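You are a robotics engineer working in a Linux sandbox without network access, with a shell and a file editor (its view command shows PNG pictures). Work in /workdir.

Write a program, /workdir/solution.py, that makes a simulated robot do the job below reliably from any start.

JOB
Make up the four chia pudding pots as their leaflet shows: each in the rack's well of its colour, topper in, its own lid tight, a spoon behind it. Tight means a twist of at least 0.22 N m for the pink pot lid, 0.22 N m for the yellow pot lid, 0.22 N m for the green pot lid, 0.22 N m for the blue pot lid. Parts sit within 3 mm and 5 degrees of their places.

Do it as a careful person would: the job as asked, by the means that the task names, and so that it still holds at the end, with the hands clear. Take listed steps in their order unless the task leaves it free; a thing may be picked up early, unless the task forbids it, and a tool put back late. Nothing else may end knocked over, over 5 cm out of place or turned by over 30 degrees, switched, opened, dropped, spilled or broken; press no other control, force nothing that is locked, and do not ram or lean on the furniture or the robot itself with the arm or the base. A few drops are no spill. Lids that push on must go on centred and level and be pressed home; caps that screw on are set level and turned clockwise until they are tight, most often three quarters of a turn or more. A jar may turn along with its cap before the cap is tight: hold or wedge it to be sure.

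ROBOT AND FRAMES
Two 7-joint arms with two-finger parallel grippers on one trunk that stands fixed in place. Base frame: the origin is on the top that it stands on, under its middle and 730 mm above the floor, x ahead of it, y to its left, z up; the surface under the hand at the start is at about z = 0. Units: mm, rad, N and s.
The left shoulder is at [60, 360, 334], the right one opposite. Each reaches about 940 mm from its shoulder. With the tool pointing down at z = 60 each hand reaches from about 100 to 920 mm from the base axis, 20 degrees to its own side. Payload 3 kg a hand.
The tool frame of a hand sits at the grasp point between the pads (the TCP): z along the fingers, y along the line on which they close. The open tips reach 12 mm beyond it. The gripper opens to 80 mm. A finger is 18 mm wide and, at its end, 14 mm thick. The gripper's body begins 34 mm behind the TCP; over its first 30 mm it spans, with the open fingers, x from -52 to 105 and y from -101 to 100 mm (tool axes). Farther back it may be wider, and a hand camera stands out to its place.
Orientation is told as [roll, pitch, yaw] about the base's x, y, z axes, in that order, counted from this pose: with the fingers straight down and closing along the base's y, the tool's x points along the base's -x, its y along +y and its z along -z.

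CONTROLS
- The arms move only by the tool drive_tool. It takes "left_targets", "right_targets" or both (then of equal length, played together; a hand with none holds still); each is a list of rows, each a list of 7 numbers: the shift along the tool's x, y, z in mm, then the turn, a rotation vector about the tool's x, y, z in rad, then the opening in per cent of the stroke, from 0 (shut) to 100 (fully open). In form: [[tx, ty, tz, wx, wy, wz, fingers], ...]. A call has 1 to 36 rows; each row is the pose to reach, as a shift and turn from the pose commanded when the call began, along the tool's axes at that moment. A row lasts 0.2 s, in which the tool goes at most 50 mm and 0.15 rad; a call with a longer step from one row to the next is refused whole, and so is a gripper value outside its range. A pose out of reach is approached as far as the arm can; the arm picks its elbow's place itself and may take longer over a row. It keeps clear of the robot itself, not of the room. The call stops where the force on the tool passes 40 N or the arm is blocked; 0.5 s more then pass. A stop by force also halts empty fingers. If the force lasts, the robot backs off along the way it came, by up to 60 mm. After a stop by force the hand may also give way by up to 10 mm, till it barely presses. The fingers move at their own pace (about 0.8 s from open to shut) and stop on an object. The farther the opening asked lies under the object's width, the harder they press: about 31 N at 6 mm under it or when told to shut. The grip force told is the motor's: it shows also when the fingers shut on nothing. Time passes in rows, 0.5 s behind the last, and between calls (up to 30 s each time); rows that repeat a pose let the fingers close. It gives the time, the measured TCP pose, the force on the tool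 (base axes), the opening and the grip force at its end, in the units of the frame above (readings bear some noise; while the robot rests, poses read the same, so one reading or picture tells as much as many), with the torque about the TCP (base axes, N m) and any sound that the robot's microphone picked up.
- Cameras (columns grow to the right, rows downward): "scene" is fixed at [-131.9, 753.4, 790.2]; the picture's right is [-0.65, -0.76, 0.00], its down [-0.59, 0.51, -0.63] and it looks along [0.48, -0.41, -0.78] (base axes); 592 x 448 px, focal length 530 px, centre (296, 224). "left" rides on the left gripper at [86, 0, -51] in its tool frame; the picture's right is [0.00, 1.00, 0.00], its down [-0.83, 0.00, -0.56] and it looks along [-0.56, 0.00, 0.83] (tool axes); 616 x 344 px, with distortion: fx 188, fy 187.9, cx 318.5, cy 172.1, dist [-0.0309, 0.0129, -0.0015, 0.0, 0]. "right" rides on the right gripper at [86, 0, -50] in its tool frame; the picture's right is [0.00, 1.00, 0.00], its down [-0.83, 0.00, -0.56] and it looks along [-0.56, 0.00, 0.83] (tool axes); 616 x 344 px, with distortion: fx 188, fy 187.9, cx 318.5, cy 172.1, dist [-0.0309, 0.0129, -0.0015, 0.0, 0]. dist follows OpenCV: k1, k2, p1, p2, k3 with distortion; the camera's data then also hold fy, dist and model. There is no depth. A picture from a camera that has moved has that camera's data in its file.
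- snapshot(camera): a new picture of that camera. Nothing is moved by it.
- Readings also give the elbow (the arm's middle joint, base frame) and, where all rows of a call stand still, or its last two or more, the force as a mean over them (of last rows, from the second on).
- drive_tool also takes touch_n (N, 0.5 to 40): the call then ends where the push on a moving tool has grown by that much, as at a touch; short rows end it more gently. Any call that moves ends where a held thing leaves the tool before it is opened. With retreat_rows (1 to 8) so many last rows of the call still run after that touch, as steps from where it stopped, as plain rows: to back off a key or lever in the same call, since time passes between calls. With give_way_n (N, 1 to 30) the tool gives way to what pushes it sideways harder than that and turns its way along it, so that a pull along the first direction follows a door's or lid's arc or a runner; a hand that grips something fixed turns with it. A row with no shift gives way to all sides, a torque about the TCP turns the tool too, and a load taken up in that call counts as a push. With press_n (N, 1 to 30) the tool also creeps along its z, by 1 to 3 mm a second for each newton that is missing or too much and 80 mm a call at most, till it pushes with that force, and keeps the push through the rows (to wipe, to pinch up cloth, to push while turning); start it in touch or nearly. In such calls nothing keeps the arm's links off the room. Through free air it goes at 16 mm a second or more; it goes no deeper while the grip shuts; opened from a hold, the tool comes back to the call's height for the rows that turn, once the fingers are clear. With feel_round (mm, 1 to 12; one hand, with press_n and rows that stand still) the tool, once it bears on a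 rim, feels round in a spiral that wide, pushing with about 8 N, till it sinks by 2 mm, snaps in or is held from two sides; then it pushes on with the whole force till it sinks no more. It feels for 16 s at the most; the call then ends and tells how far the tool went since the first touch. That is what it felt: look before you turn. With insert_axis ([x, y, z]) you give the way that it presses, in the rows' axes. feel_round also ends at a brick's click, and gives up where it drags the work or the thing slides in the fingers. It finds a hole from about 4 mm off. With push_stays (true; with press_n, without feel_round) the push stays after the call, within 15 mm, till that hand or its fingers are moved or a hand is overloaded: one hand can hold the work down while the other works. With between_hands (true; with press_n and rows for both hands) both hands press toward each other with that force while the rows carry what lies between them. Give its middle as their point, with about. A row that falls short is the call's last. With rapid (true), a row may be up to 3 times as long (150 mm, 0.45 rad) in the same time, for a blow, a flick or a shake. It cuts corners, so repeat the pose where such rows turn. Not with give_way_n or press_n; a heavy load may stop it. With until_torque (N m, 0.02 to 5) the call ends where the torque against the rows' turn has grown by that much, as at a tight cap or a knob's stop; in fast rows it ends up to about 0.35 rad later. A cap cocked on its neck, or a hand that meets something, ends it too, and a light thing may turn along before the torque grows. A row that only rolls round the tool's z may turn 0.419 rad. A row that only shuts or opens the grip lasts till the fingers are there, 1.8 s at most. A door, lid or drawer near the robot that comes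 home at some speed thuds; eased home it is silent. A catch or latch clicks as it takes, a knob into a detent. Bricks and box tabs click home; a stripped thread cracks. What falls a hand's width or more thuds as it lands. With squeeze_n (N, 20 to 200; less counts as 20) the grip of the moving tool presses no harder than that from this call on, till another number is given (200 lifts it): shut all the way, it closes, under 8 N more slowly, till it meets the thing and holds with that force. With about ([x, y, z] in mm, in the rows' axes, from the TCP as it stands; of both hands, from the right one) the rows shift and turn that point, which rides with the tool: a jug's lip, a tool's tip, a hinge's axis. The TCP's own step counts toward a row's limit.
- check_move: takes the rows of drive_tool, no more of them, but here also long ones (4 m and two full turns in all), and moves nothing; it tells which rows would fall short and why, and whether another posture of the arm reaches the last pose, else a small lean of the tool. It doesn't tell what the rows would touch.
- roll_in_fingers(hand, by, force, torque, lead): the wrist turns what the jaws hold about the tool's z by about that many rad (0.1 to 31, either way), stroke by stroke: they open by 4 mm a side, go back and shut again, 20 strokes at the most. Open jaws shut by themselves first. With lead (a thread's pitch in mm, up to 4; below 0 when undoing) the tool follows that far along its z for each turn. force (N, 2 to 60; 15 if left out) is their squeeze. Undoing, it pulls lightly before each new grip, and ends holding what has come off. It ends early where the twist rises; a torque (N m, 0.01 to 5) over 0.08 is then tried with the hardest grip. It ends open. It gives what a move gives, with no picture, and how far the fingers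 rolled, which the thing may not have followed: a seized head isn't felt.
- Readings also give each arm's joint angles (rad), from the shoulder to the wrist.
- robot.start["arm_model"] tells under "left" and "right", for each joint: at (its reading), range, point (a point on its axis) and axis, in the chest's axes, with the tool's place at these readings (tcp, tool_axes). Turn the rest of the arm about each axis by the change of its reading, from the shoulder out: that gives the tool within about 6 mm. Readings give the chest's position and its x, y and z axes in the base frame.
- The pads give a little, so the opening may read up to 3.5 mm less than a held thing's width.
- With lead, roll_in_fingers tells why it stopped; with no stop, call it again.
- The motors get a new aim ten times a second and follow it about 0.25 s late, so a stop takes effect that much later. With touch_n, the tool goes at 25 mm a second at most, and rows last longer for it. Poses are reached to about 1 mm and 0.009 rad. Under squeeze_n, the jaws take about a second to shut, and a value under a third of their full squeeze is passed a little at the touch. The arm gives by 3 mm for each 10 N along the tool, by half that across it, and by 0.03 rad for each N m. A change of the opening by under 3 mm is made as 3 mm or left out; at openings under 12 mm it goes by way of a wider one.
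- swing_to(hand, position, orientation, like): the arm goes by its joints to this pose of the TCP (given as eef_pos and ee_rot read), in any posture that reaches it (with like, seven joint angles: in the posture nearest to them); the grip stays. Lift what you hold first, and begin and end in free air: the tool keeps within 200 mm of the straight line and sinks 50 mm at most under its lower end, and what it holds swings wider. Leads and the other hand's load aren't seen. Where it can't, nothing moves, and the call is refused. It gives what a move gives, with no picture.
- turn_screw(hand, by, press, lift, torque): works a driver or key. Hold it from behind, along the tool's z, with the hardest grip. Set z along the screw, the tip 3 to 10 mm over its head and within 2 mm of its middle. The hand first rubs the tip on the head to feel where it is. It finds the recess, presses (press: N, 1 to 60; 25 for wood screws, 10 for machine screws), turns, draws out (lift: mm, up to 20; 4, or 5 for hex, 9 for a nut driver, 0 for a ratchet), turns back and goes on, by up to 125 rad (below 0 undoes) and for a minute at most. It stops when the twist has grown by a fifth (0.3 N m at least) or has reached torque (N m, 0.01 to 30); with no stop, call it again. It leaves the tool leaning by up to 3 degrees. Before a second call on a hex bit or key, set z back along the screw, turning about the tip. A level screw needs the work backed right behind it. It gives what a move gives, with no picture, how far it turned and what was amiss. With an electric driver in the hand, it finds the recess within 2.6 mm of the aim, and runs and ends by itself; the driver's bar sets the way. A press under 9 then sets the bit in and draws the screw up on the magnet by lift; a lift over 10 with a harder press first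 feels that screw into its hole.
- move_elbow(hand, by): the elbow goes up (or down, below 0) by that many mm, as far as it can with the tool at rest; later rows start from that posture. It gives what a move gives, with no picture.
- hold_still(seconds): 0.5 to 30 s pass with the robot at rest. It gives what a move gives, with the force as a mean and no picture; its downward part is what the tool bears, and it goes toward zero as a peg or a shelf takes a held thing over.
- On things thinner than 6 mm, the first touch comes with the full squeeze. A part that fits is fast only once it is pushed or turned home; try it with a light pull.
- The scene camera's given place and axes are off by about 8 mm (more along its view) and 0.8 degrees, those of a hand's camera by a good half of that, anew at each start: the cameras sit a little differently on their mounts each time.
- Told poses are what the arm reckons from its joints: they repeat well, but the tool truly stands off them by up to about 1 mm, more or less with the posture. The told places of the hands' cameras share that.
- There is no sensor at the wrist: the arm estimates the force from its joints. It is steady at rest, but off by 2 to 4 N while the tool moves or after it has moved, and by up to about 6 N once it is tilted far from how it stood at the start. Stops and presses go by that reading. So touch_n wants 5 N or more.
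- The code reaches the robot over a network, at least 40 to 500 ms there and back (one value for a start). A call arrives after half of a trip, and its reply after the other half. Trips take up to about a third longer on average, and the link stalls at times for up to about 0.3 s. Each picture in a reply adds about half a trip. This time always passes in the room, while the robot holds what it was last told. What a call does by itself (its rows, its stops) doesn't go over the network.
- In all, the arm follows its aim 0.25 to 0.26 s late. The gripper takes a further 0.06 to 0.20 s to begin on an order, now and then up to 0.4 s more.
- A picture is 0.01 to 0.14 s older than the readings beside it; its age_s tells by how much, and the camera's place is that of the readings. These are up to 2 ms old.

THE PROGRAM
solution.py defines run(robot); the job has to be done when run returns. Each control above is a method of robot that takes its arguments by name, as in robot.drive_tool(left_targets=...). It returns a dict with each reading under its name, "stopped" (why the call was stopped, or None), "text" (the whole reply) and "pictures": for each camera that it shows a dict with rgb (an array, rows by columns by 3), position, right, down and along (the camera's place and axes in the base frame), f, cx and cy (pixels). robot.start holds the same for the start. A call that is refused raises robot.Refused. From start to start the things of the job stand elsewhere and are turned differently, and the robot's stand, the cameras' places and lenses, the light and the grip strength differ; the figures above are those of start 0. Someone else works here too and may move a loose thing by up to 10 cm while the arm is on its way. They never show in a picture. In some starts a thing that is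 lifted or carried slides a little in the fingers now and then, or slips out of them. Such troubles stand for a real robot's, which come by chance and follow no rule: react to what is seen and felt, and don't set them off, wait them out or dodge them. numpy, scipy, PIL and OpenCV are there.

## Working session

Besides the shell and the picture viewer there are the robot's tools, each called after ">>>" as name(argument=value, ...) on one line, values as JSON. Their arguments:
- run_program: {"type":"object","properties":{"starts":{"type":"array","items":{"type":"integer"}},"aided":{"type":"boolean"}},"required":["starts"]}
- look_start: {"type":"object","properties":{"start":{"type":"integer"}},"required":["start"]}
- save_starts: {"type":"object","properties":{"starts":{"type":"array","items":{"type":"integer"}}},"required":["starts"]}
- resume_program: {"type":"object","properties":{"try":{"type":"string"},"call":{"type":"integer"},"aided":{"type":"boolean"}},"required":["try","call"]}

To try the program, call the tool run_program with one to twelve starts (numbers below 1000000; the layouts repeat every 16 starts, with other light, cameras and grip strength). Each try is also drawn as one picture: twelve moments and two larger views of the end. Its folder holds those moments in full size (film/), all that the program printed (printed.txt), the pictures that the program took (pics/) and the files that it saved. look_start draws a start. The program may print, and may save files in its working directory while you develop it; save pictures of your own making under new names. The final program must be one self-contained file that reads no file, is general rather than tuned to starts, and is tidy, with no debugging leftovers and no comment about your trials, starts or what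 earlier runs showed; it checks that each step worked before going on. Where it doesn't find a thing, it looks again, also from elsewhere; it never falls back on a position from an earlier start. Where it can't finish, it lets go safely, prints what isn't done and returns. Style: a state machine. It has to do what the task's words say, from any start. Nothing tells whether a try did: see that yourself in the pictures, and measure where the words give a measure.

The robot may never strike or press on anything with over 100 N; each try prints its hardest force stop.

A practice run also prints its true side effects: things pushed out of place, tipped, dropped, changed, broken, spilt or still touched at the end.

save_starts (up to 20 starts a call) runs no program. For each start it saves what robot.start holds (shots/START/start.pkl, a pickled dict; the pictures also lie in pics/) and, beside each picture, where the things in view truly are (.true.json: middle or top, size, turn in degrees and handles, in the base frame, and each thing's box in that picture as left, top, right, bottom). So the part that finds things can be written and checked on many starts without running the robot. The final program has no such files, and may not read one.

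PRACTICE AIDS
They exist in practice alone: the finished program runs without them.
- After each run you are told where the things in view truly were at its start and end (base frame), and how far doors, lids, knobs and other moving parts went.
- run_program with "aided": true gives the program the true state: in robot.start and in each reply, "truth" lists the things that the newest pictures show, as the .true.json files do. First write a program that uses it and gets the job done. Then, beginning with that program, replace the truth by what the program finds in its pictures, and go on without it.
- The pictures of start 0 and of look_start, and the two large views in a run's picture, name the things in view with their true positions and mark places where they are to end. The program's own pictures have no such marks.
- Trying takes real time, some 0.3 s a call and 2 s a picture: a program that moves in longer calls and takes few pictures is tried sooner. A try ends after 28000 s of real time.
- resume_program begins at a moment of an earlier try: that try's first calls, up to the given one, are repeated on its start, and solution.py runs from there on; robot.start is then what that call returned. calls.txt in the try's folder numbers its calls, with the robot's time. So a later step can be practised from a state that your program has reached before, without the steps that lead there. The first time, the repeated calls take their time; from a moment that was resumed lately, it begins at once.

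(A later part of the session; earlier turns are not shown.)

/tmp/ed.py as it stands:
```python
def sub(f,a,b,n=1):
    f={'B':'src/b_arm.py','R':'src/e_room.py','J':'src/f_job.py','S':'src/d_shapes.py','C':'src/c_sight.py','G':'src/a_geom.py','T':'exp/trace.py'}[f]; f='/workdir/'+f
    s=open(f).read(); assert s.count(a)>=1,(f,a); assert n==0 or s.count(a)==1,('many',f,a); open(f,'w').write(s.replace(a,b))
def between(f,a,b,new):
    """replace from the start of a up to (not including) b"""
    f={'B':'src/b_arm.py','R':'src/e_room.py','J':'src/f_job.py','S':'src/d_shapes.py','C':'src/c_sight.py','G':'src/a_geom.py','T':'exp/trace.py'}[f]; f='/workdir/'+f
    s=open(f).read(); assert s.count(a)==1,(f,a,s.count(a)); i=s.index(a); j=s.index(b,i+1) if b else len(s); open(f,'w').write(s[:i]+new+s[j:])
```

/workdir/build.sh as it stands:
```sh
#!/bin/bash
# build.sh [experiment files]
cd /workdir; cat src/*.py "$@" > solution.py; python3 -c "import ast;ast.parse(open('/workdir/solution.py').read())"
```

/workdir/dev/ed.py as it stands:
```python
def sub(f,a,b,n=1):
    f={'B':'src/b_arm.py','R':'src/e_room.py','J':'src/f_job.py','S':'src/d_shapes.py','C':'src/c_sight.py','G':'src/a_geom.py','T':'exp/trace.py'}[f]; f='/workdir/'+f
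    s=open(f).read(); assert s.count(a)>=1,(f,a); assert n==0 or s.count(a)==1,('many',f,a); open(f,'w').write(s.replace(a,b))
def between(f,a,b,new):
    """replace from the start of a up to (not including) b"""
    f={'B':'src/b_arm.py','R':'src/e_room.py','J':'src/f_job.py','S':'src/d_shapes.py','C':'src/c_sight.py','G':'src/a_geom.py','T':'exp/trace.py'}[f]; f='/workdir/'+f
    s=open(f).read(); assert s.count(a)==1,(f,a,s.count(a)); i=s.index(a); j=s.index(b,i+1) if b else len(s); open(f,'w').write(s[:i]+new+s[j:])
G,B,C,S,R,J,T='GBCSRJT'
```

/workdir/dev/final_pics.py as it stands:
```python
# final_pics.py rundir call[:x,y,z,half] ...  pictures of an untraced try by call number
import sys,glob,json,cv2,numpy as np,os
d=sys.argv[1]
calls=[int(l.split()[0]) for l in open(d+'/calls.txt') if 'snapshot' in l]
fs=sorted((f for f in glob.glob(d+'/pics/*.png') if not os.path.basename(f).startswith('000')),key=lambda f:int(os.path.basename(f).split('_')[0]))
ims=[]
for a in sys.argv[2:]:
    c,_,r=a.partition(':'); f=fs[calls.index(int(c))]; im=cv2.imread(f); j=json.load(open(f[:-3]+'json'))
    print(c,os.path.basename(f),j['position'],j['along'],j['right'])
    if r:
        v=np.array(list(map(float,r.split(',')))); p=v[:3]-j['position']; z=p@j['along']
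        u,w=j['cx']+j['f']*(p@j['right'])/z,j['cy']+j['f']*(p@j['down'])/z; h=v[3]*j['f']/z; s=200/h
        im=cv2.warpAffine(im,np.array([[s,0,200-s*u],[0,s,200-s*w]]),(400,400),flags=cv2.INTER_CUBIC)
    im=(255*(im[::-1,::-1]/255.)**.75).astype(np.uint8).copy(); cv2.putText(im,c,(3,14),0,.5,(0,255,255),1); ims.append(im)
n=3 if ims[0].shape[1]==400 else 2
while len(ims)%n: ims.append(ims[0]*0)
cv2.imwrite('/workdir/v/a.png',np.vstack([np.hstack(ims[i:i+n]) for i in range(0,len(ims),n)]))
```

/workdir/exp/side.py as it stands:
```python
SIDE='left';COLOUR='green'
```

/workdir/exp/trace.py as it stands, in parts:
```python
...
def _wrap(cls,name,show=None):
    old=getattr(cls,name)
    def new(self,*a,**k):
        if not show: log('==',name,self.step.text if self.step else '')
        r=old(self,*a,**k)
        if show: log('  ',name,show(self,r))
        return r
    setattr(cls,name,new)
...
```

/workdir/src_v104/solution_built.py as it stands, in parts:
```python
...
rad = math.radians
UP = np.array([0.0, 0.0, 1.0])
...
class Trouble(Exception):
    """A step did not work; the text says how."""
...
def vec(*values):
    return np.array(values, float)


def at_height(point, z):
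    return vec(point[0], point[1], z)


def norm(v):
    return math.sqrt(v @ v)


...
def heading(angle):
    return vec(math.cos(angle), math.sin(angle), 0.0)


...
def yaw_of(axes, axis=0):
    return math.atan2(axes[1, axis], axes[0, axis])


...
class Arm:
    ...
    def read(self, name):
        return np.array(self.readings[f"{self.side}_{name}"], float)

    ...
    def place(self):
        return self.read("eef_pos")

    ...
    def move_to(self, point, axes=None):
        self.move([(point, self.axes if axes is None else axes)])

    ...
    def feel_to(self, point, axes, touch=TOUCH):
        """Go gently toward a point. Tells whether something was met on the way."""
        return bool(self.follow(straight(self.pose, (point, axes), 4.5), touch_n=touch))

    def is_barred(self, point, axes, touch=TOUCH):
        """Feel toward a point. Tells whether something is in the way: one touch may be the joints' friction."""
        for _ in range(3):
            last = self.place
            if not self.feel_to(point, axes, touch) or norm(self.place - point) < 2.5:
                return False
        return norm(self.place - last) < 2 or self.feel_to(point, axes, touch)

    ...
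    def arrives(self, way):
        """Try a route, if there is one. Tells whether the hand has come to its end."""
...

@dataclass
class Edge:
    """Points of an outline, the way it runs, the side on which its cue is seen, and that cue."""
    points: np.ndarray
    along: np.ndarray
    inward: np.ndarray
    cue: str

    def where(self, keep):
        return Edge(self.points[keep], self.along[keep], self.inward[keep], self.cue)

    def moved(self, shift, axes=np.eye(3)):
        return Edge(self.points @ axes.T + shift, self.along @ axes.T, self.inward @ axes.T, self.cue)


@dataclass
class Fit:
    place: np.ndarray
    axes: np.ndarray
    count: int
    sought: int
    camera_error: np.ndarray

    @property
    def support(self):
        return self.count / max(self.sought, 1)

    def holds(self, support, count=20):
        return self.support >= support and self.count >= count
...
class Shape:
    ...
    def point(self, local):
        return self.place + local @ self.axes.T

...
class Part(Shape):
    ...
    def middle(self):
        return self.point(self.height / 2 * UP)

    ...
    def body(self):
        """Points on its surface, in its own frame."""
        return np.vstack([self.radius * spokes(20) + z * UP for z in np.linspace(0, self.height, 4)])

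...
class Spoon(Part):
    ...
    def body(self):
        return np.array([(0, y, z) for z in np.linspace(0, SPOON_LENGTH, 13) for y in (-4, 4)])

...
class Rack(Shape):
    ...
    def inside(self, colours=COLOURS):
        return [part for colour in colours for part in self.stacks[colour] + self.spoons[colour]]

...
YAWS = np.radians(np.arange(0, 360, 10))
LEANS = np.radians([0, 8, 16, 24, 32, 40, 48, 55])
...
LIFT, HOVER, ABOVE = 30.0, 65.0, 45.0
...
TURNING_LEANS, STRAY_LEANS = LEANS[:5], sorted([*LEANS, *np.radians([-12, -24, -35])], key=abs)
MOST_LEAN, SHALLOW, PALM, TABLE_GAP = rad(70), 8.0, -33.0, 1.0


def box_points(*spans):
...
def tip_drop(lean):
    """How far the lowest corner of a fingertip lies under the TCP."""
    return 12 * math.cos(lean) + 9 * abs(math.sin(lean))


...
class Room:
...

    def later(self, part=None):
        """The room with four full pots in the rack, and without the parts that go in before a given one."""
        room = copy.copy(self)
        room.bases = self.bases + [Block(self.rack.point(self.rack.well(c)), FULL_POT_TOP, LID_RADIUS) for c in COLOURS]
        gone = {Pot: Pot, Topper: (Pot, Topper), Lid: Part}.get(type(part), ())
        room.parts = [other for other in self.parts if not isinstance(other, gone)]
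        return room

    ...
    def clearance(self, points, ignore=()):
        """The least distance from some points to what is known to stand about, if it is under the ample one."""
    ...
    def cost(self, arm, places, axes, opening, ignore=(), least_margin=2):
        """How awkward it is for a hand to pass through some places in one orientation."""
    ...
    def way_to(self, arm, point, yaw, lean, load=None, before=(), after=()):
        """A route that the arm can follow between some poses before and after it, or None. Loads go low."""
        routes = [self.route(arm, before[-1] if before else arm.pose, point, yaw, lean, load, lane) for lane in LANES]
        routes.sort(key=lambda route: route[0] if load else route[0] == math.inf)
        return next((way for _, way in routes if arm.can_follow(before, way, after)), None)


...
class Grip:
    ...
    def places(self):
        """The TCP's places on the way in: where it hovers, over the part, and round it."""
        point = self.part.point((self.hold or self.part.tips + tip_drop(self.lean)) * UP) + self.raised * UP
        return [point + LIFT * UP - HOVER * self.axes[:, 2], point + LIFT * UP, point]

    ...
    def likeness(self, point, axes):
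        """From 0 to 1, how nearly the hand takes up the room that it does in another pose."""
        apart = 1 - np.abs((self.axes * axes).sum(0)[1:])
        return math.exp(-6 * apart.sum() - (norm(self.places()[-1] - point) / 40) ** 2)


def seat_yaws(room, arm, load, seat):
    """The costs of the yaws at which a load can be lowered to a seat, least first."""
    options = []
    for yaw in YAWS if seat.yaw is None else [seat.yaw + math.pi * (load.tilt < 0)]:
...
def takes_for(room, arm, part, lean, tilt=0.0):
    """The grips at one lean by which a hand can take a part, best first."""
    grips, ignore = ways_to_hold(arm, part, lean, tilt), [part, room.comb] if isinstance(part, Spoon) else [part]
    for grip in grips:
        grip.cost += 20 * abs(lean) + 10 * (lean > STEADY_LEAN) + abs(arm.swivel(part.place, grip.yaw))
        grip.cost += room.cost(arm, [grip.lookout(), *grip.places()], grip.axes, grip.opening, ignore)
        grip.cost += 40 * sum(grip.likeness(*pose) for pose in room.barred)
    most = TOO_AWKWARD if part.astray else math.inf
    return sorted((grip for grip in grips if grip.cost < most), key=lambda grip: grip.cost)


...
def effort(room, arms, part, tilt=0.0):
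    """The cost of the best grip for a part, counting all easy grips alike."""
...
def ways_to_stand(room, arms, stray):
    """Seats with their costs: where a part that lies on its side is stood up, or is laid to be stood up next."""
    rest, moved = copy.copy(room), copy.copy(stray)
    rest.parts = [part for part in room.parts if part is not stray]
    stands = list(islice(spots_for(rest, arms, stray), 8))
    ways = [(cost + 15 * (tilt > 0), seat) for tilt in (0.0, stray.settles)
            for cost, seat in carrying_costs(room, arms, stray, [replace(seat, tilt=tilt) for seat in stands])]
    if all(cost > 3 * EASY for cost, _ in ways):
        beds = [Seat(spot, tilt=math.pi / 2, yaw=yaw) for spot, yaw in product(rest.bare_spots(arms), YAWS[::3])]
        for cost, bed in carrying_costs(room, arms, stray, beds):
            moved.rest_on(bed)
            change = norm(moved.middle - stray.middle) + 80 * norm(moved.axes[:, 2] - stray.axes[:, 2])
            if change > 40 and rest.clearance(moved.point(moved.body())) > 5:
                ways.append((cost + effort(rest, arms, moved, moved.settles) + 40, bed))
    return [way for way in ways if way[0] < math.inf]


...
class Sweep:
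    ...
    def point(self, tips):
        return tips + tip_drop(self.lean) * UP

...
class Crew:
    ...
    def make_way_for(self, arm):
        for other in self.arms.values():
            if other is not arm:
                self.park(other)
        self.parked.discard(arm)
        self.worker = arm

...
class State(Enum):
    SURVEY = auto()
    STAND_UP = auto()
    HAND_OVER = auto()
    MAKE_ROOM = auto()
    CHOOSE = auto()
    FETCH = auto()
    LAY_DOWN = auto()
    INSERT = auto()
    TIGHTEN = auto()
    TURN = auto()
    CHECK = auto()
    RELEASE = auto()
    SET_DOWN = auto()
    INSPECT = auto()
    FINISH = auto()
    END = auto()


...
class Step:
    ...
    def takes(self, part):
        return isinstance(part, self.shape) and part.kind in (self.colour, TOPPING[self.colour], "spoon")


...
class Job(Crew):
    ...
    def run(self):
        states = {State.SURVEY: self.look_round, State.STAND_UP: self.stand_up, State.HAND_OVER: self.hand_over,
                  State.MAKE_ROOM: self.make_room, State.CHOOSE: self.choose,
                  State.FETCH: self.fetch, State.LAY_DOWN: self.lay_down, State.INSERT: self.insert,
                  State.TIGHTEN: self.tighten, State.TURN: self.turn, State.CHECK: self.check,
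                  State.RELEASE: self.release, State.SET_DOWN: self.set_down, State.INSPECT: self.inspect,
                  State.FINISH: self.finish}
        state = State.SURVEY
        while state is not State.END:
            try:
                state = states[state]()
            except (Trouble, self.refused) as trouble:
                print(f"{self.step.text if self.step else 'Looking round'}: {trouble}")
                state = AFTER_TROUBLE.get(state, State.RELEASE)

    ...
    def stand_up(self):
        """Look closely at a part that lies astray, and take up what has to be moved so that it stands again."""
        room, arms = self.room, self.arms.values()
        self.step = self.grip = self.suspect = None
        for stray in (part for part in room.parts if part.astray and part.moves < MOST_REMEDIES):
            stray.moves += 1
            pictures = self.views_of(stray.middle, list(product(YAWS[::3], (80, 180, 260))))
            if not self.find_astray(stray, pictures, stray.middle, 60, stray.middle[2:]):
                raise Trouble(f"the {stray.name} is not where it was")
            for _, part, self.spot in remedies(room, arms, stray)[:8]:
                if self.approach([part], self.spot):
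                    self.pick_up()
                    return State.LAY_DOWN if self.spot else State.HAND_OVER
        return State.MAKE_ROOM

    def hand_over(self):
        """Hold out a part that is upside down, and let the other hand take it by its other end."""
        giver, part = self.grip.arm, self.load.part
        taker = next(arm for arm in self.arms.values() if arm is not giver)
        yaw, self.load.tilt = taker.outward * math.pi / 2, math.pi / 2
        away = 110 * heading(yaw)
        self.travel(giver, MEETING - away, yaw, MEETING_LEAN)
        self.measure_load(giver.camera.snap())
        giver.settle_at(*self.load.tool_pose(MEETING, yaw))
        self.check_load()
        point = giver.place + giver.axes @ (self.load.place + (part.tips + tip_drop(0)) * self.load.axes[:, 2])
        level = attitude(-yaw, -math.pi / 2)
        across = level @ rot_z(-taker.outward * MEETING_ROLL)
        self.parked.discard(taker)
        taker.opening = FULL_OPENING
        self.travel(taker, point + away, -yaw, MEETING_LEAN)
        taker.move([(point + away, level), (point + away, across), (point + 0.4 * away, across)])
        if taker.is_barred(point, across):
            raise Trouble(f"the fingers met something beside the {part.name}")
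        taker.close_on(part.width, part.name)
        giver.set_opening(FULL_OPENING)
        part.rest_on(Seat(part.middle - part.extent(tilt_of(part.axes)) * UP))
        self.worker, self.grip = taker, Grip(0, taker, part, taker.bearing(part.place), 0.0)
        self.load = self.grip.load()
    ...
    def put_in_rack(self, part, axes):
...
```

View /workdir/v/a.png

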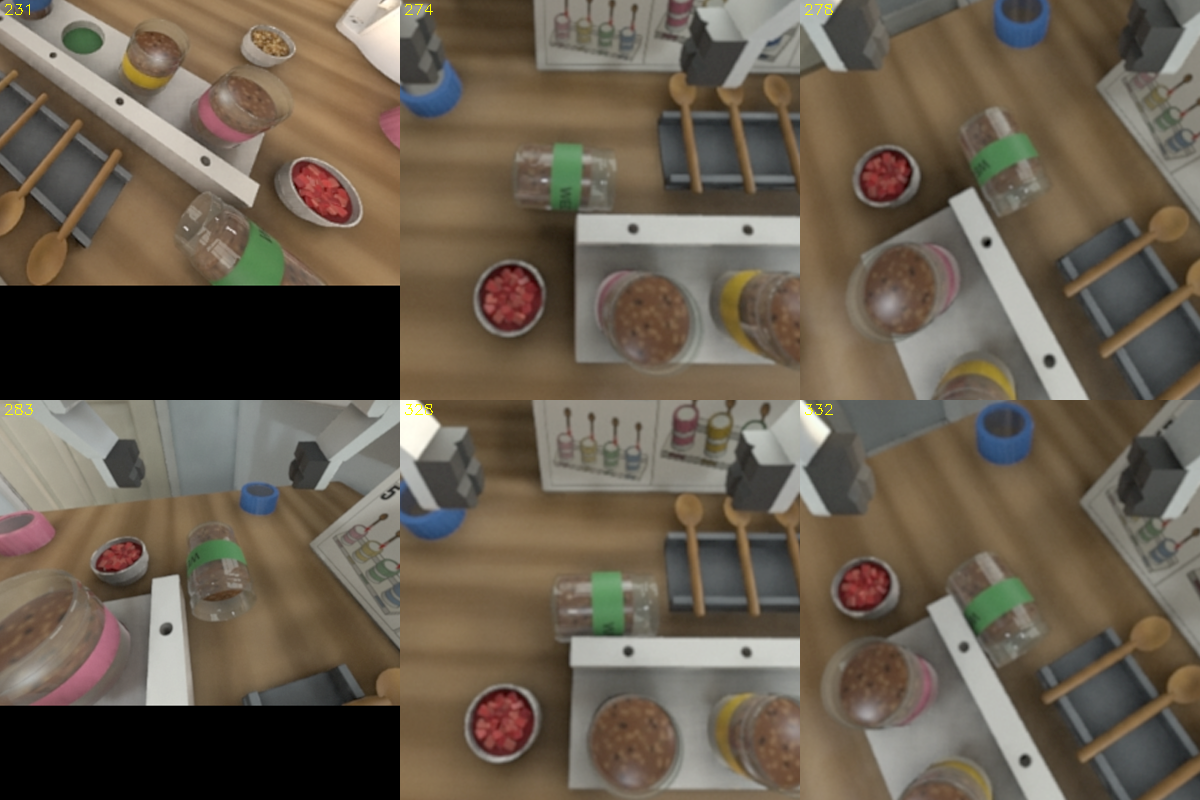

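```bash
cd /workdir; python3 dev/snaps.py runs/088_start1144 100 800; echo; grep -n "class Part" -A95 src/d_shapes.py | head -190
```

```text
50 123 r [217, 346, 202] | 61 143 r [234, -35, 177] | 69 166 l [250, -17, 239] | 77 181 l [275, 379, 225] | 82 187 l [273, 379, 221] | 86 194 l [471, 496, 259] | 90 200 l [474, 264, 258] | 94 208 l [510, 299, 239] | 105 230 l [472, 409, 260] | 114 258 r [474, 174, 260] | 117 265 r [347, -70, 428] | 120 268 r [345, 188, 429] | 128 286 l [346, 580, 430] | 132 291 l [346, 320, 430] | 136 310 l [406, 450, 430] | 140 314 l [288, 740, 431] | 148 332 r [406, 59, 429] | 151 336 r [376, -271, 429] | 154 356 r [399, 303, 258] | 162 376 l [412, 459, 259] | 167 389 l [517, 605, 128] | 182 421 r [346, -191, 429] | 186 425 r [345, 68, 430] | 192 438 l [346, 459, 431] | 196 442 l [347, 201, 430] | 200 458 l [406, 330, 431] | 203 462 l [285, 620, 431] | 209 475 r [403, -61, 430] | 212 478 r [378, -390, 429] | 217 495 l [399, 504, 260] | 224 515 r [446, 279, 259] | 232 554 l [524, 471, 172] | 244 572 r [346, -131, 430] | 248 577 r [345, 129, 429] | 255 592 l [347, 521, 430] | 259 596 l [346, 259, 430] | 262 612 l [406, 390, 430] | 265 616 l [289, 681, 431] | 271 631 r [406, -1, 432] | 274 635 r [376, -331, 429] | 279 653 l [400, 504, 258] | 286 672 r [451, 277, 259] | 294 705 l [505, 463, 172] | 306 725 r [346, -71, 430] | 310 729 r [347, 188, 431] | 317 745 l [346, 581, 431] | 321 749 l [347, 320, 430] | 324 766 l [406, 451, 430] | 327 769 l [285, 739, 432] | 334 786 r [405, 58, 430] | 338 790 r [378, -271, 429] | 
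155:class Part(Shape):
156-    """A thing to be put in place.
157-
158-    It reads a width between the pads and is held with the fingertips so far over its foot. On the
159-    way down its foot is guided from the height of entry on, and comes to rest at that of its seat.
160-    Where it lies astray, any way up, it shows by its patches and is taken at a hold on its axis.
161-    From a small tilt it settles on its foot by itself.
162-    """
163-    height = width = tips = entry = seat = 0.0
164-    tolerance, rests, holds, settles = 5.0, (0,), (20.0, 25.0), rad(28)
165-    play, leeway = vec(3, 1.5, 3, 0, 0.04, 0), vec(2, 2, 4, 0.03, 0.03, 0)
166-
167-    def __init__(self, name, kind):
168-        super().__init__(name)
169-        self.kind, self.patches, self.moves, self.astray = kind, [kind], 0, False
170-
171-    @property
172-    def middle(self):
173-        return self.point(self.height / 2 * UP)
174-
175-    @property
176-    def upside_down(self):
177-        return tilt_of(self.axes) > rad(120)
178-
179-    def extent(self, tilt):
180-        """How far it reaches above and below its middle when it is tilted."""
181-        return self.height / 2 * abs(math.cos(tilt)) + self.radius * abs(math.sin(tilt))
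182-
183-    def resting(self, spot, tilt, yaw):
184-        """Its pose when it rests over a spot, tilted toward a yaw."""
185-        axes = rot_z(yaw) @ rot_y(tilt)
186-        return spot + self.extent(tilt) * UP - self.height / 2 * axes[:, 2], axes
187-
188-    def rest_on(self, seat):
189-        self.astray = seat.tilt > self.settles
190-        self.place, self.axes = self.resting(seat.place, seat.tilt * self.astray, seat.yaw or 0)
191-
192-    def body(self):
193-        """Points on its surface, in its own frame."""
194-        return np.vstack([self.radius * spokes(20) + z * UP for z in np.linspace(0, self.height, 4)])
195-
196-    def blocks(self):
197-        tilt = tilt_of(self.axes)
198-        corner = self.radius * abs(math.cos(tilt))
199-        return [Block(self.middle, self.middle[2] + self.extent(tilt), corner,
200-                      (self.height / 2 * math.sin(tilt), self.radius - corner), yaw_of(self.axes, 2))]
201-
202-    def is_at(self, fit):
203-        return fit is not None and norm(fit.place - self.place) < 5 and fit.tilt < rad(5)
204-
205-
206-class Pot(Part):
207-    radius, height, width = POT_RADIUS, POT_HEIGHT, 53.5
208-    tips, entry, seat, tolerance = 50.0, DECK_TOP, 6.0, 9.0
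209-    holds, settles = (60.0, 39.0), rad(10)
210-
211-    def outline(self, eye):
212-        cue = "rose" if self.kind == "pink" else self.kind  # the pudding's brown bleeds into the pink band
213-        arcs = [circle(z * UP, POT_RADIUS, side, cue, 96) for z, side in ((BAND_FOOT, "above"), (BAND_TOP, "below"))]
214-        sides = flanks(POT_RADIUS, BAND_FOOT, BAND_TOP, eye, cue) if self.astray else []
215-        return [arc.where(facing(arc, eye) > 0.25) for arc in arcs] + sides
216-
217-    def matches(self, pictures, fit):
218-        """The end with the pudding is rosier than the empty neck, where each stands out from the rest."""
219-        if not self.astray or abs(fit.tilt - math.pi / 2) > rad(30):
220-            return fit.tilt < math.pi / 2
221-        ring, leads = (POT_RADIUS - 6) * spokes(48), [0.0]
222-        for picture in pictures:
223-            eye = (picture.eye - fit.place) @ fit.axes - POT_HEIGHT / 2 * UP
224-            near = ring @ unit(at_height(eye, 0)) * np.sign(eye[2])
225-            ends = ring[near > 16] + 5.5 * UP, ring[near < -16] + (POT_HEIGHT - 5.5) * UP
226-            pudding, neck = (picture.sample(picture.chroma(), fit.place + end @ fit.axes.T) @ (1, 0.6) for end in ends)
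227-            if len(pudding) and len(neck) and abs(unit(eye)[2]) < 0.75:
228-                leads.append(np.median(pudding) - np.median(neck))
229-        return sum(leads) >= 0
230-
231-    def template(self, x, y):
232-        outside = np.hypot(x, y) - POT_RADIUS
233-        return [(self.kind, BAND_FOOT, outside), (self.kind, BAND_TOP, -outside)]
234-
235-
236-class Topper(Part):
237-    radius, height, width = TOPPER_RADIUS, TOPPER_HEIGHT, 50.5
238-    tips, entry, seat = 14.0, 84.0, 71.3
239-
240-    def __init__(self, name, kind):
241-        super().__init__(name, kind)
242-        self.patches = ["grey", "red" if kind == "strawberry" else "brown"]
243-
244-    def shows_topping(self, eye):
245-        return eye[2] - TOPPING_TOP > 0.5 * norm(eye[:2])
246-
247-    def outline(self, eye):
248-        if not self.astray:
249-            return [circle(TOPPER_HEIGHT * UP, TOPPER_RIM, "inside", "ridge")]
250-        edges = [brim(TOPPER_RADIUS, TOPPER_HEIGHT, 1, eye, "white"), brim(PLUG_RADIUS, 0, -1, eye, "white"),
```

```bash
cd /workdir; python3 dev/final_pics.py runs/088_start1144 162:570,470,20,220 217:570,470,20,220 224:570,470,20,220 232:570,470,20,220 279:570,470,20,220 294:570,470,20,220 | cut -c1-80; ls exp; cat res.sh lg.sh; cat exp/trace.py
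```

```text
162 193_left.png [412.3, 459.8, 259.4] [0.3083, -0.0036, -0.9513] [-0.0004, 1.0,
217 253_left.png [399.2, 504.7, 260.5] [0.5641, 0.0004, -0.8257] [-0.0025, 1.0, 
224 261_right.png [446.6, 279.6, 259.8] [0.4524, 0.7944, -0.4052] [-0.8681, 0.49
232 270_left.png [524.2, 471.2, 172.9] [0.4778, 0.2891, -0.8295] [-0.5182, 0.855
279 320_left.png [400.2, 504.8, 258.4] [0.5631, -0.0035, -0.8263] [0.005, 1.0, -
294 336_left.png [505.0, 463.6, 172.4] [0.4882, 0.2742, -0.8285] [-0.4943, 0.869
base.py
blob.py
cling_head.py
e1.py
e2.py
e3.py
e30.py
e31.py
e32.py
e33.py
e34.py
e35.py
e36.py
e4.py
e40.py
e41.py
e42.py
e43.py
e5.py
e50.py
e51.py
e52.py
e53.py
e54.py
e55.py
fall.py
inj.py
inj2.py
n2.py
n3.py
near.py
p1.py
p2.py
p3.py
p4.py
p5.py
park.py
probe_base.py
probe_cling.py
side.py
tight.py
trace.py
util.py
#!/bin/bash
# res.sh rundir call [experiment files]
cd /workdir; python3 -c "
import pickle; S=pickle.load(open('$1/states.pkl','rb')); open('exp/blob.py','w').write('BLOBCALL=$2\nBLOB=%r\n'%S[$2])"; shift; shift; ./build.sh exp/trace.py exp/blob.py "$@"
#!/bin/bash
# lg.sh rundir [from-pattern]
d=${1:-$(ls -d /workdir/runs/* | tail -1)}
sed -n "/${2:-^STATE}/,\$p" $d/log.txt | grep -v "check\|fit near\| pic \|move_elbow" | awk '/^#/ && !/touch|press|STOP|SOUND/ {next} {print}' | sed 's/STOP stopped in row \([0-9]*\) ([a-z]* hand): the \([a-z]*\) .*/STOP \2/' | cut -c1-${W:-140}

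# ---- development only ----
import pickle, time, traceback
np.set_printoptions(precision=1, suppress=True)
SAVED=[]; LOG=open('log.txt','w'); NCALL=[0]; JOB=[None]
def log(*a): print(*a,file=LOG,flush=True)
class Spy:
    def __init__(s,r): s.r=r; s.start=r.start; s.Refused=r.Refused
    def __getattr__(s,n):
        def f(**k):
            NCALL[0]+=1
            out=getattr(s.r,n)(**k)
            if n=='snapshot':
                a=JOB[0].arms[k['camera']]
                SAVED.append(dict(tag=str(JOB[0].step.text if JOB[0].step else 'survey'),side=a.side,pic=out['pictures'][a.side],place=a.place,axes=a.axes,width=a.width,truth=out.get('truth'),error=a.camera.error.copy(),cast=a.camera.cast.copy(),call=NCALL[0]))
                log('#%d pic %d'%(NCALL[0],len(SAVED)-1))
            elif n=='check_move':
                if 'short' in out['text']: log('#%d check'%NCALL[0],out['text'][:250])
            elif n in('move_elbow','swing_to'):
                log('#%d %s t%.0f'%(NCALL[0],n,out['clock']),out[k['hand']+'_joint angles'],out[k['hand']+'_elbow'],out['stopped'])
            else:
                side='left' if 'left_targets' in k or k.get('hand')=='left' else 'right'; rows=k.get(side+'_targets',[])
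                g=lambda x:np.array(out[side+'_'+x],float); ax=Rotation.from_euler('xyz',g('ee_rot')).as_matrix()@FINGERS_DOWN
                o=''.join(' %s=%s'%(x,k[x]) for x in k if 'targets' not in x and x!='insert_axis')
                log('#%d %s%d t%.0f'%(NCALL[0],side[0],len(rows),out['clock']),g('eef_pos'),np.degrees(yaw_and_lean(ax)),'F',g('ft_force'),'Mz %.2f w%.1f'%(g('moment')[2],g('grip_width'))+o,*([g('joint angles')] if abs(ax[2,2])<.4 else []),*(['STOP',out['stopped'][:200]] if out['stopped'] else []),*(['SOUND',out[x]] for x in out if 'sound' in x or 'heard' in x))
                if 'feel_round' in k: log('    ',[ (x,out[x]) for x in out if 'feel' in x or 'felt' in x])
            return out
        return f
_pr=print
def print(*a,**k):
    _pr(*a,**k)
    if 'file' not in k: log('!!',*a)
_fit=fit_shape; FITS=[]
def fit_shape(outline,pictures,place,axes,*a,**k):
    f=_fit(outline,pictures,place,axes,*a,**k)
    n=getattr(getattr(outline,'__self__',None),'name','near')
    if len(a) and a[0] is ASTRAY_SPREAD: return f
    if len(pictures)<=2 or f.support>.35: log('   fit',n,f.place,'d',f.place-place,'tilt %.1f sup %.2f n %d'%(math.degrees(f.tilt),f.support,f.count))
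    if len(pictures)==1: FITS.append((len(SAVED)-1,n,f.place,f.axes,f.support))
    return f
def _wrap(cls,name,show=None):
    old=getattr(cls,name)
    def new(self,*a,**k):
        if not show: log('==',name,self.step.text if self.step else '')
        r=old(self,*a,**k)
        if show: log('  ',name,show(self,r))
        return r
    setattr(cls,name,new)
for n in ('look_round','stand_up','hand_over','make_room','lay_down','fetch','insert','tighten','turn','check','release','set_down','inspect','finish'): _wrap(Job,n)
_wrap(Job,'approach',lambda s,r:'%s %s %s cost %.0f yaw %.0f lean %.0f hold %s+%.0f tilt %.0f'%((g:=s.grip).arm.side,g.part.name,g.part.place,g.cost,math.degrees(g.yaw),math.degrees(g.lean),g.hold,g.raised,math.degrees(g.tilt)) if r else 'NONE')
_wrap(Job,'find_astray',lambda s,r:'%s %s'%(r,[(p.name,p.middle,round(math.degrees(tilt_of(p.axes))),round(math.degrees(yaw_of(p.axes,2)))) for p in s.room.kit if p.astray]))
_wrap(Job,'measure_load',lambda s,r:'%s lean %.1f'%(s.load.place,math.degrees(s.load.lean)))
_wrap(Job,'hover_for',lambda s,w:'%s lean %.0f %.0f -> %.0f'%(w.arm.side,*np.degrees([w.lean,w.first,w.last])))
_wrap(Job,'look_at',lambda s,f:'None' if f is None else '%s tilt %.1f sup %.2f'%(f.place,math.degrees(f.tilt),f.support))
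_wrap(Job,'short_of',lambda s,r:'%.1f'%r)
_wrap(Job,'look_past_load',lambda s,r:'%s'%s.room.rack.place)
_wrap(Job,'aim',lambda s,r:'%s'%r[0])
import io,zlib,base64,enum
STATES={}
class Pk(pickle.Pickler):
    def persistent_id(s,o):
        if isinstance(o,Spy): return 'ROBOT'
        if isinstance(o,State): return 'State.'+o.name
        if isinstance(o,type) and globals().get(o.__name__) is o and o.__module__==Job.__module__: return o.__name__
        if o is JOB[0].refused: return 'REFUSED'
    def reducer_override(s,o):
        if type(o).__module__==Job.__module__ and not isinstance(o,(type,State)): return object.__new__,(type(o),),o.__dict__
        return NotImplemented
def freeze(job):
    for a in job.arms.values(): a.readings={k:v for k,v in a.readings.items() if k not in('pictures','truth','text')}
    c=job.room.clutter; job.room.clutter=np.clip(c,-100,100).round().astype(np.int8)
    b=io.BytesIO(); Pk(b).dump(job); job.room.clutter=c; STATES[NCALL[0]]=base64.b85encode(zlib.compress(b.getvalue())).decode()
_choose=Job.choose
def _ch(self):
    freeze(self); log('STATE',NCALL[0]); return _choose(self)
Job.choose=_ch
def regrid(c):
    if c.shape!=VOXEL_COUNTS: c=np.concatenate([c[:,:1].repeat(10,1),c],1)
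    return c.astype(float)
def thaw(blob,spy):
    class Un(pickle.Unpickler):
        def persistent_load(s,i): return spy if i=='ROBOT' else spy.Refused if i=='REFUSED' else eval(i)
    job=Un(io.BytesIO(zlib.decompress(base64.b85decode(blob)))).load(); job.room.clutter=regrid(job.room.clutter)
    job.__dict__.setdefault('mishap',job.room.rack.place)
    for p in job.room.kit+job.room.parts+job.room.comb.spoons:
        p.__dict__.setdefault('astray',False); p.__dict__.setdefault('patches',type(p)(p.name,p.kind).patches if not isinstance(p,Spoon) else [])
    lr=Job.look_round
    def once(self,first=[1]): return State.CHOOSE if first and first.pop() else lr(self)
    Job.look_round=once
    return job
def run(robot):
    if 'BLOB' in globals(): NCALL[0]=BLOBCALL; JOB[0]=job=thaw(BLOB,Spy(robot))
    else: JOB[0]=job=Job(Spy(robot))
    try: (globals().get('experiment') or Job.run)(job)
    except Exception: log(traceback.format_exc()); print(traceback.format_exc()[-600:])
    finally:
        pickle.dump(STATES,open('states.pkl','wb')); pickle.dump(SAVED,open('saved.pkl','wb')); pickle.dump(FITS,open('fits.pkl','wb'))
        pickle.dump(dict(rack=(job.room.rack.place,job.room.rack.axes),clutter=job.room.clutter.astype(np.float16),cams={s:(a.camera.error,a.camera.cast) for s,a in job.arms.items()}),open('world.pkl','wb'))
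```

View /workdir/v/a.png

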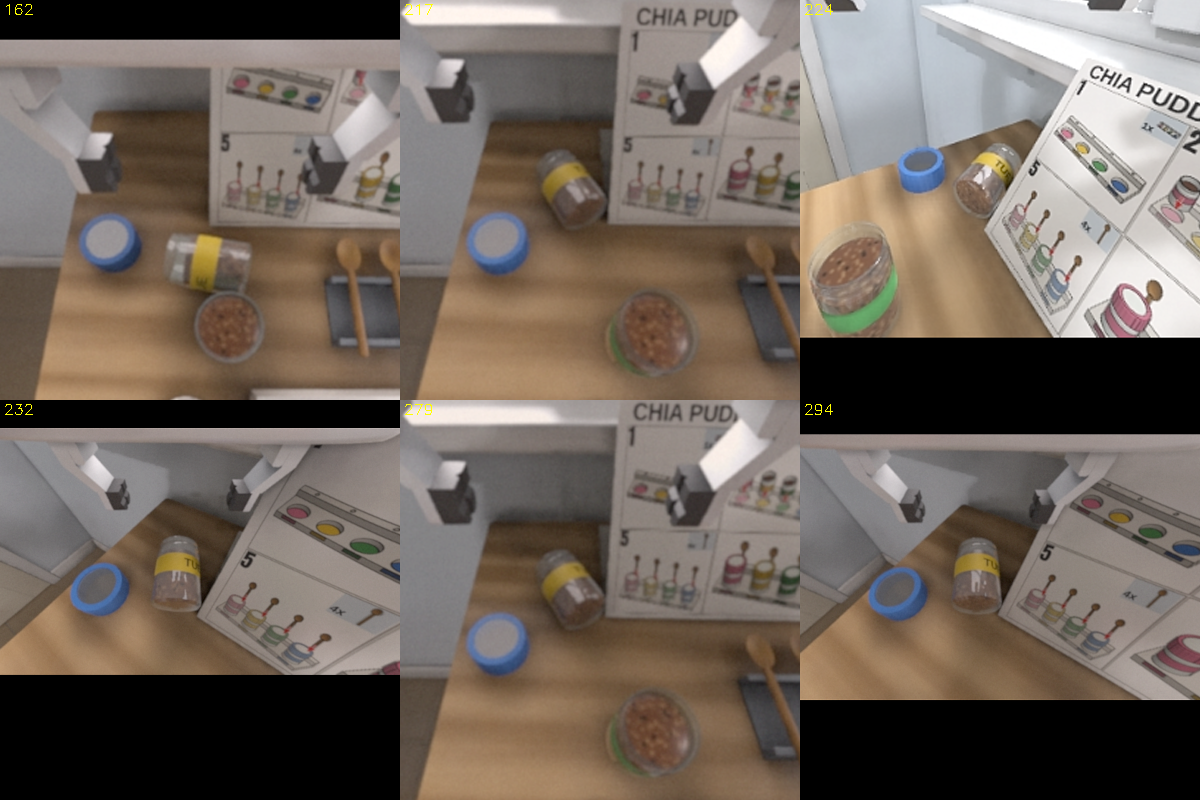

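```bash
cd /workdir; grep -n "class Camera" -A32 src/c_sight.py; sed -n '283,293p' runs/099_start1164/calls.txt | cut -c1-100; sed -n '167,180p' runs/088_start1144/calls.txt | cut -c1-100; sed -n 1,40p src/a_geom.py
```

```text
25:class Camera:
26-    """A hand's camera: its told seat on the tool, the error of that seat, and its colour cast."""
27-
28-    def __init__(self, arm):
29-        self.arm = arm
30-        place, axes = told_pose(arm.robot.start["pictures"][arm.side])
31-        self.seat = arm.axes.T @ (place - arm.place), arm.axes.T @ axes
32-        self.error = np.zeros(6)
33-        self.cast = np.zeros(2)
34-
35-    def snap(self):
36-        arm = self.arm
37-        return Picture(self, arm.robot.snapshot(camera=arm.side)["pictures"][arm.side], arm.place, arm.width)
38-
39-
40-class Picture:
41-    def __init__(self, camera, data, tool_place, opening):
42-        self.camera, self.tool_place, self.opening = camera, tool_place, opening
43-        _, self.told_axes = told_pose(data)
44-        self.tool_axes = self.told_axes @ camera.seat[1].T
45-        self.told_place = tool_place + self.tool_axes @ camera.seat[0]
46-        self.focal = vec(data["f"], data.get("fy", data["f"]))
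47-        self.centre = vec(data["cx"], data["cy"])
48-        self.distortion = vec(*data.get("dist", np.zeros(5)))
49-        self.rgb = cv2.GaussianBlur(np.asarray(data["rgb"], np.float32), (0, 0), 0.6)
50-        self.renew()
51-
52-    @property
53-    def eye(self):
54-        return self.told_place + self.told_axes @ self.camera.error[:3]
55-
56-    def project(self, points, error=None):
57-        """Pixels of points; those behind the camera or far to its side land outside the picture."""
283 614.8 s snapshot
284 615.9 s drive_tool
285 619.7 s drive_tool
286 621.9 s drive_tool
287 623.5 s drive_tool
288 624.9 s drive_tool
289 626.3 s drive_tool
290 627.5 s drive_tool
291 628.0 s check_move
292 632.0 s drive_tool
293 632.0 s snapshot
167 389.8 s snapshot
168 390.9 s drive_tool
169 394.6 s drive_tool
170 396.9 s drive_tool
171 398.8 s drive_tool
172 400.2 s drive_tool
173 401.4 s drive_tool
174 402.6 s drive_tool
175 403.2 s check_move
176 411.0 s drive_tool
177 413.6 s drive_tool
178 415.1 s move_elbow
179 415.7 s check_move
180 420.3 s drive_tool
"""Make up four chia pudding pots: pots into the rack, toppers in, lids tight, spoons behind.

Units are mm, rad and N, in the robot's base frame. A hand's orientation is given as a yaw about
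the vertical and a lean about its closing axis (above 0 the fingers point to the camera's side).
"""
import copy
import math
from dataclasses import dataclass, replace
from enum import Enum, auto
from functools import lru_cache
from itertools import islice, product

import cv2
import numpy as np
from scipy import ndimage
from scipy.spatial import Delaunay
from scipy.spatial.transform import Rotation

rad = math.radians
UP = np.array([0.0, 0.0, 1.0])
FINGERS_DOWN = np.diag([-1.0, 1.0, -1.0])


class Trouble(Exception):
    """A step did not work; the text says how."""


# ---------------------------------------------------------------------------------------------
# Geometry
# ---------------------------------------------------------------------------------------------

def vec(*values):
    return np.array(values, float)


def at_height(point, z):
    return vec(point[0], point[1], z)


def norm(v):
```

```bash
cd /workdir; cat > /tmp/e.py <<'EOF'
exec(open('/workdir/dev/ed.py').read())
sub(R,'''MOST_LEAN, SHALLOW, PALM, TABLE_GAP = rad(70), 8.0, -33.0, 1.0
''','''MOST_LEAN, SHALLOW, PALM, TABLE_GAP = rad(70), 8.0, -33.0, 1.0
DRAG_WAYS = (-100, -70, -40, 40, 70, 100)
''')
sub(R,'''    def later(self, part=None):''','''    def without(self, part):
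        room = copy.copy(self)
        room.parts = [other for other in self.parts if other is not part]
        return room

    def later(self, part=None):''')
sub(R,'''    rest, moved = copy.copy(room), copy.copy(stray)
    rest.parts = [part for part in room.parts if part is not stray]
''','''    rest, moved = room.without(stray), copy.copy(stray)
''')
sub(R,'''@dataclass
class Sweep:''','''@dataclass
class Drag(Grip):
    """Shut fingertips on top of a part that lies on its side, which slide it along its axis."""
    shift: np.ndarray = None
    opening = 0.0

    def way(self):
        return [*self.places(), self.places()[-1] + self.shift]


def drags_for(room, arms, stray):
    """The drags, best first, that bring a part from where no finger fits beside it to where it can be taken."""
    rest, moved, drags = room.without(stray), copy.copy(stray), []
    on_its_side = stray.middle[2] < stray.radius + 6 and abs(stray.axes[2, 2]) < 0.25
    for shift in np.outer(DRAG_WAYS, heading(yaw_of(stray.axes, 2))) if on_its_side else ():
        moved.place = stray.place + shift
        passed = stray.point(stray.body()) + np.outer((0.3, 0.6, 1), shift)[:, None]
        then = effort(rest, arms, moved, moved.settles) if rest.clearance(passed) > -4 else math.inf
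        for arm, yaw, lean in product(arms, YAWS, LEANS) if then < math.inf else ():
            drag = Drag(then + 20 * lean + 0.1 * norm(shift), arm, stray, yaw, lean, stray.height / 2,
                        stray.radius + tip_drop(lean), shift=shift)
            drag.cost += room.cost(arm, drag.way(), drag.axes, drag.opening, [stray]) + drag.misgivings(room)
            drags.append(drag)
    return sorted((drag for drag in drags if drag.cost < math.inf), key=lambda drag: drag.cost)


@dataclass
class Sweep:''')
sub(R,'''        return math.exp(-6 * apart.sum() - (norm(self.places()[-1] - point) / 40) ** 2)
''','''        return math.exp(-6 * apart.sum() - (norm(self.places()[-1] - point) / 40) ** 2)

    def misgivings(self, room):
        """The cost of being like the poses in which a hand has met something."""
        return 40 * sum(self.likeness(*pose) for pose in room.barred)
''')
sub(R,'''        grip.cost += 40 * sum(grip.likeness(*pose) for pose in room.barred)
''','''        grip.cost += grip.misgivings(room)
''')
sub(J,'''    HAND_OVER = auto()
''','''    HAND_OVER = auto()
    DRAG = auto()
''')
sub(J,'''                  State.MAKE_ROOM: self.make_room, State.CHOOSE: self.choose,
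''','''                  State.DRAG: self.drag, State.MAKE_ROOM: self.make_room, State.CHOOSE: self.choose,
''')
sub(J,'''                    return State.LAY_DOWN if self.spot else State.HAND_OVER
        return State.MAKE_ROOM
''','''                    return State.LAY_DOWN if self.spot else State.HAND_OVER
            if any(self.approach_to_drag(drag) for drag in drags_for(room, arms, stray)[:8]):
                return State.DRAG
        return State.MAKE_ROOM

    def approach_to_drag(self, drag):
        """Bring a hand to where a drag begins. Tells whether it is there."""
        arm, (hover, *places) = drag.arm, drag.way()
        self.make_way_for(arm)
        self.grip, arm.opening = drag, drag.opening
        after = [(place, drag.axes) for place in places]
        return arm.arrives(self.room.way_to(arm, hover, drag.yaw, drag.lean, after=after))

    def drag(self):
        """Slide a part that lies close by something into the open."""
        arm, part, axes = self.grip.arm, self.grip.part, self.grip.axes
        _, over, top = self.grip.places()
        arm.move_to(over, axes)
        if not arm.is_barred(top - 10 * UP, axes) or arm.place[2] > top[2] + 6:
            raise Trouble(f"the fingers have not come down on the {part.name}")
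        start = arm.place
        arm.feel_to(start + self.grip.shift, axes, 15)
        part.place = part.place + at_height(arm.place - start, 0)
        arm.move_to(arm.place + ABOVE * UP)
        return State.STAND_UP
''')
EOF
python3 /tmp/e.py
sed -i "s/'stand_up','hand_over',/'stand_up','hand_over','drag',/" exp/trace.py
cat >> exp/trace.py <<'EOF'
_wrap(Job,'approach_to_drag',lambda s,r:'%s %s cost %.0f yaw %.0f lean %.0f shift %s'%(r,(g:=s.grip).arm.side,g.cost,math.degrees(g.yaw),math.degrees(g.lean),g.shift))
EOF
cat > exp/d1.py <<'EOF'
def experiment(job):
    job.mishap=vec(*MISHAP); old=job.find_rack
    def fr(pictures,spare):
        old(pictures,spare)
        if not job.room.rack.inside():
            for c in INSIDE:
                job.step=next(s for s in job.steps if s.colour==c); job.step.done=True
                job.put_in_rack(next(p for p in job.room.kit if job.step.takes(p)),None)
            job.step=None
    job.find_rack=fr
    job.steps=[s for s in job.steps if s.stage==0 and s.colour in INSIDE+[WANT]]
    job.choose0=job.choose
    job.inspections=99
    global COLOURS0
    job.run()
_run=run
def run(robot):
    robot.start['pictures']={s:robot.snapshot(camera=s)['pictures'][s] for s in ('left','right')}
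    _run(robot)
EOF
echo "MISHAP=(430,200,100);INSIDE=['pink','yellow','blue'];WANT='green'" > exp/side.py; ./build.sh exp/trace.py exp/side.py exp/d1.py; awk 'length>120' src/*.py
```

```text
(no output)
```

>>> resume_program(try="099_start1164", call=290)

```text
start 1164: the program ran to its end; ended at 2358 s after 649 calls; force stops 0; side effects: none; picture: runs/105_start1164/film.png
truly, at the start (base frame, mm): white pot rack middle [336.0, 51.0, 20.0], turned -90.0 degrees; pink pudding pot middle [381.0, -257.0, 39.0], turned -86.0 degrees; strawberry topper middle [133.0, -224.0, 13.0], turned -61.0 degrees; bamboo spoon middle [471.0, 119.0, 20.0], turned 90.0 degrees; yellow pudding pot middle [483.0, 253.0, 39.0], turned -95.0 degrees; granola topper middle [184.0, 194.0, 13.0], turned -105.0 degrees; bamboo spoon middle [471.0, 73.0, 20.0], turned 90.0 degrees; green pudding pot middle [347.0, 352.0, 39.0], turned -102.0 degrees; strawberry topper middle [329.0, 271.0, 13.0], turned -79.0 degrees; bamboo spoon middle [471.0, 27.0, 20.0], turned 90.0 degrees; blue pudding pot middle [462.0, -135.0, 39.0], turned -97.0 degrees; granola topper middle [319.0, -165.0, 13.0], turned -95.0 degrees; bamboo spoon middle [471.0, -19.0, 20.0], turned 90.0 degrees; pink pot lid middle [193.0, 352.0, 14.0], turned -54.0 degrees; yellow pot lid middle [206.0, -96.0, 14.0], turned 174.0 degrees; green pot lid middle [504.0, -256.0, 14.0], turned -96.0 degrees
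truly, at the end (base frame, mm): white pot rack middle [336.0, 51.0, 20.0], turned -90.0 degrees; pink pudding pot middle [321.0, 181.0, 45.0], turned -99.0 degrees; strawberry topper middle [133.0, -224.0, 13.0], turned -61.0 degrees; bamboo spoon middle [471.0, 119.0, 20.0], turned 90.0 degrees; yellow pudding pot middle [321.0, 95.0, 45.0], turned -40.0 degrees; granola topper middle [184.0, 194.0, 13.0], turned -105.0 degrees; bamboo spoon middle [471.0, 73.0, 20.0], turned 90.0 degrees; green pudding pot middle [415.0, 222.0, 27.0], turned -180.0 degrees; strawberry topper middle [329.0, 271.0, 13.0], turned -79.0 degrees; bamboo spoon middle [471.0, 27.0, 20.0], turned 90.0 degrees; blue pudding pot middle [320.0, -77.0, 45.0], turned -136.0 degrees; granola topper middle [319.0, -165.0, 13.0], turned -95.0 degrees; bamboo spoon middle [471.0, -19.0, 20.0], turned 90.0 degrees; pink pot lid middle [193.0, 352.0, 14.0], turned -54.0 degrees; yellow pot lid middle [206.0, -96.0, 14.0], turned 174.0 degrees; green pot lid middle [504.0, -256.0, 14.0], turned -96.0 degrees
Looking round: the strawberry topper is not where it was
Looking round: the strawberry topper is not where it was
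Looking round: the strawberry topper is not where it was
Looking round: the strawberry topper is not where it was
Looking round: the strawberry topper is not where it was
Looking round: the fingers have not come down on the strawberry topper
Looking round: the fingers have not come down on the strawberry topper
Looking round: the strawberry topper is not where it was
.run)(job)
         ~~~~~~~~~~~~~~~~~~~~~~~~~~~~~~~~~~~~~~~~^^^^^
  File "solution.py", line 2463, in experiment
    job.run()
    ~~~~~~~^^
  File "solution.py", line 1779, in run
    state = states[state]()
  File "solution.py", line 2423, in _ch
    freeze(self); log('STATE',NCALL[0]); return _choose(self)
    ~~~~~~^^^^^^
  File "solution.py", line 2420, in freeze
    b=io.BytesIO(); Pk(b).dump(job); job.room.clutter=c; STATES[NCALL[0]]=base64.b85encode(zlib.compress(b.getvalue())).decode()
                    ~~~~~~~~~~^^^^^
AttributeError: Can't get local object 'experiment.<locals>.fr'
```

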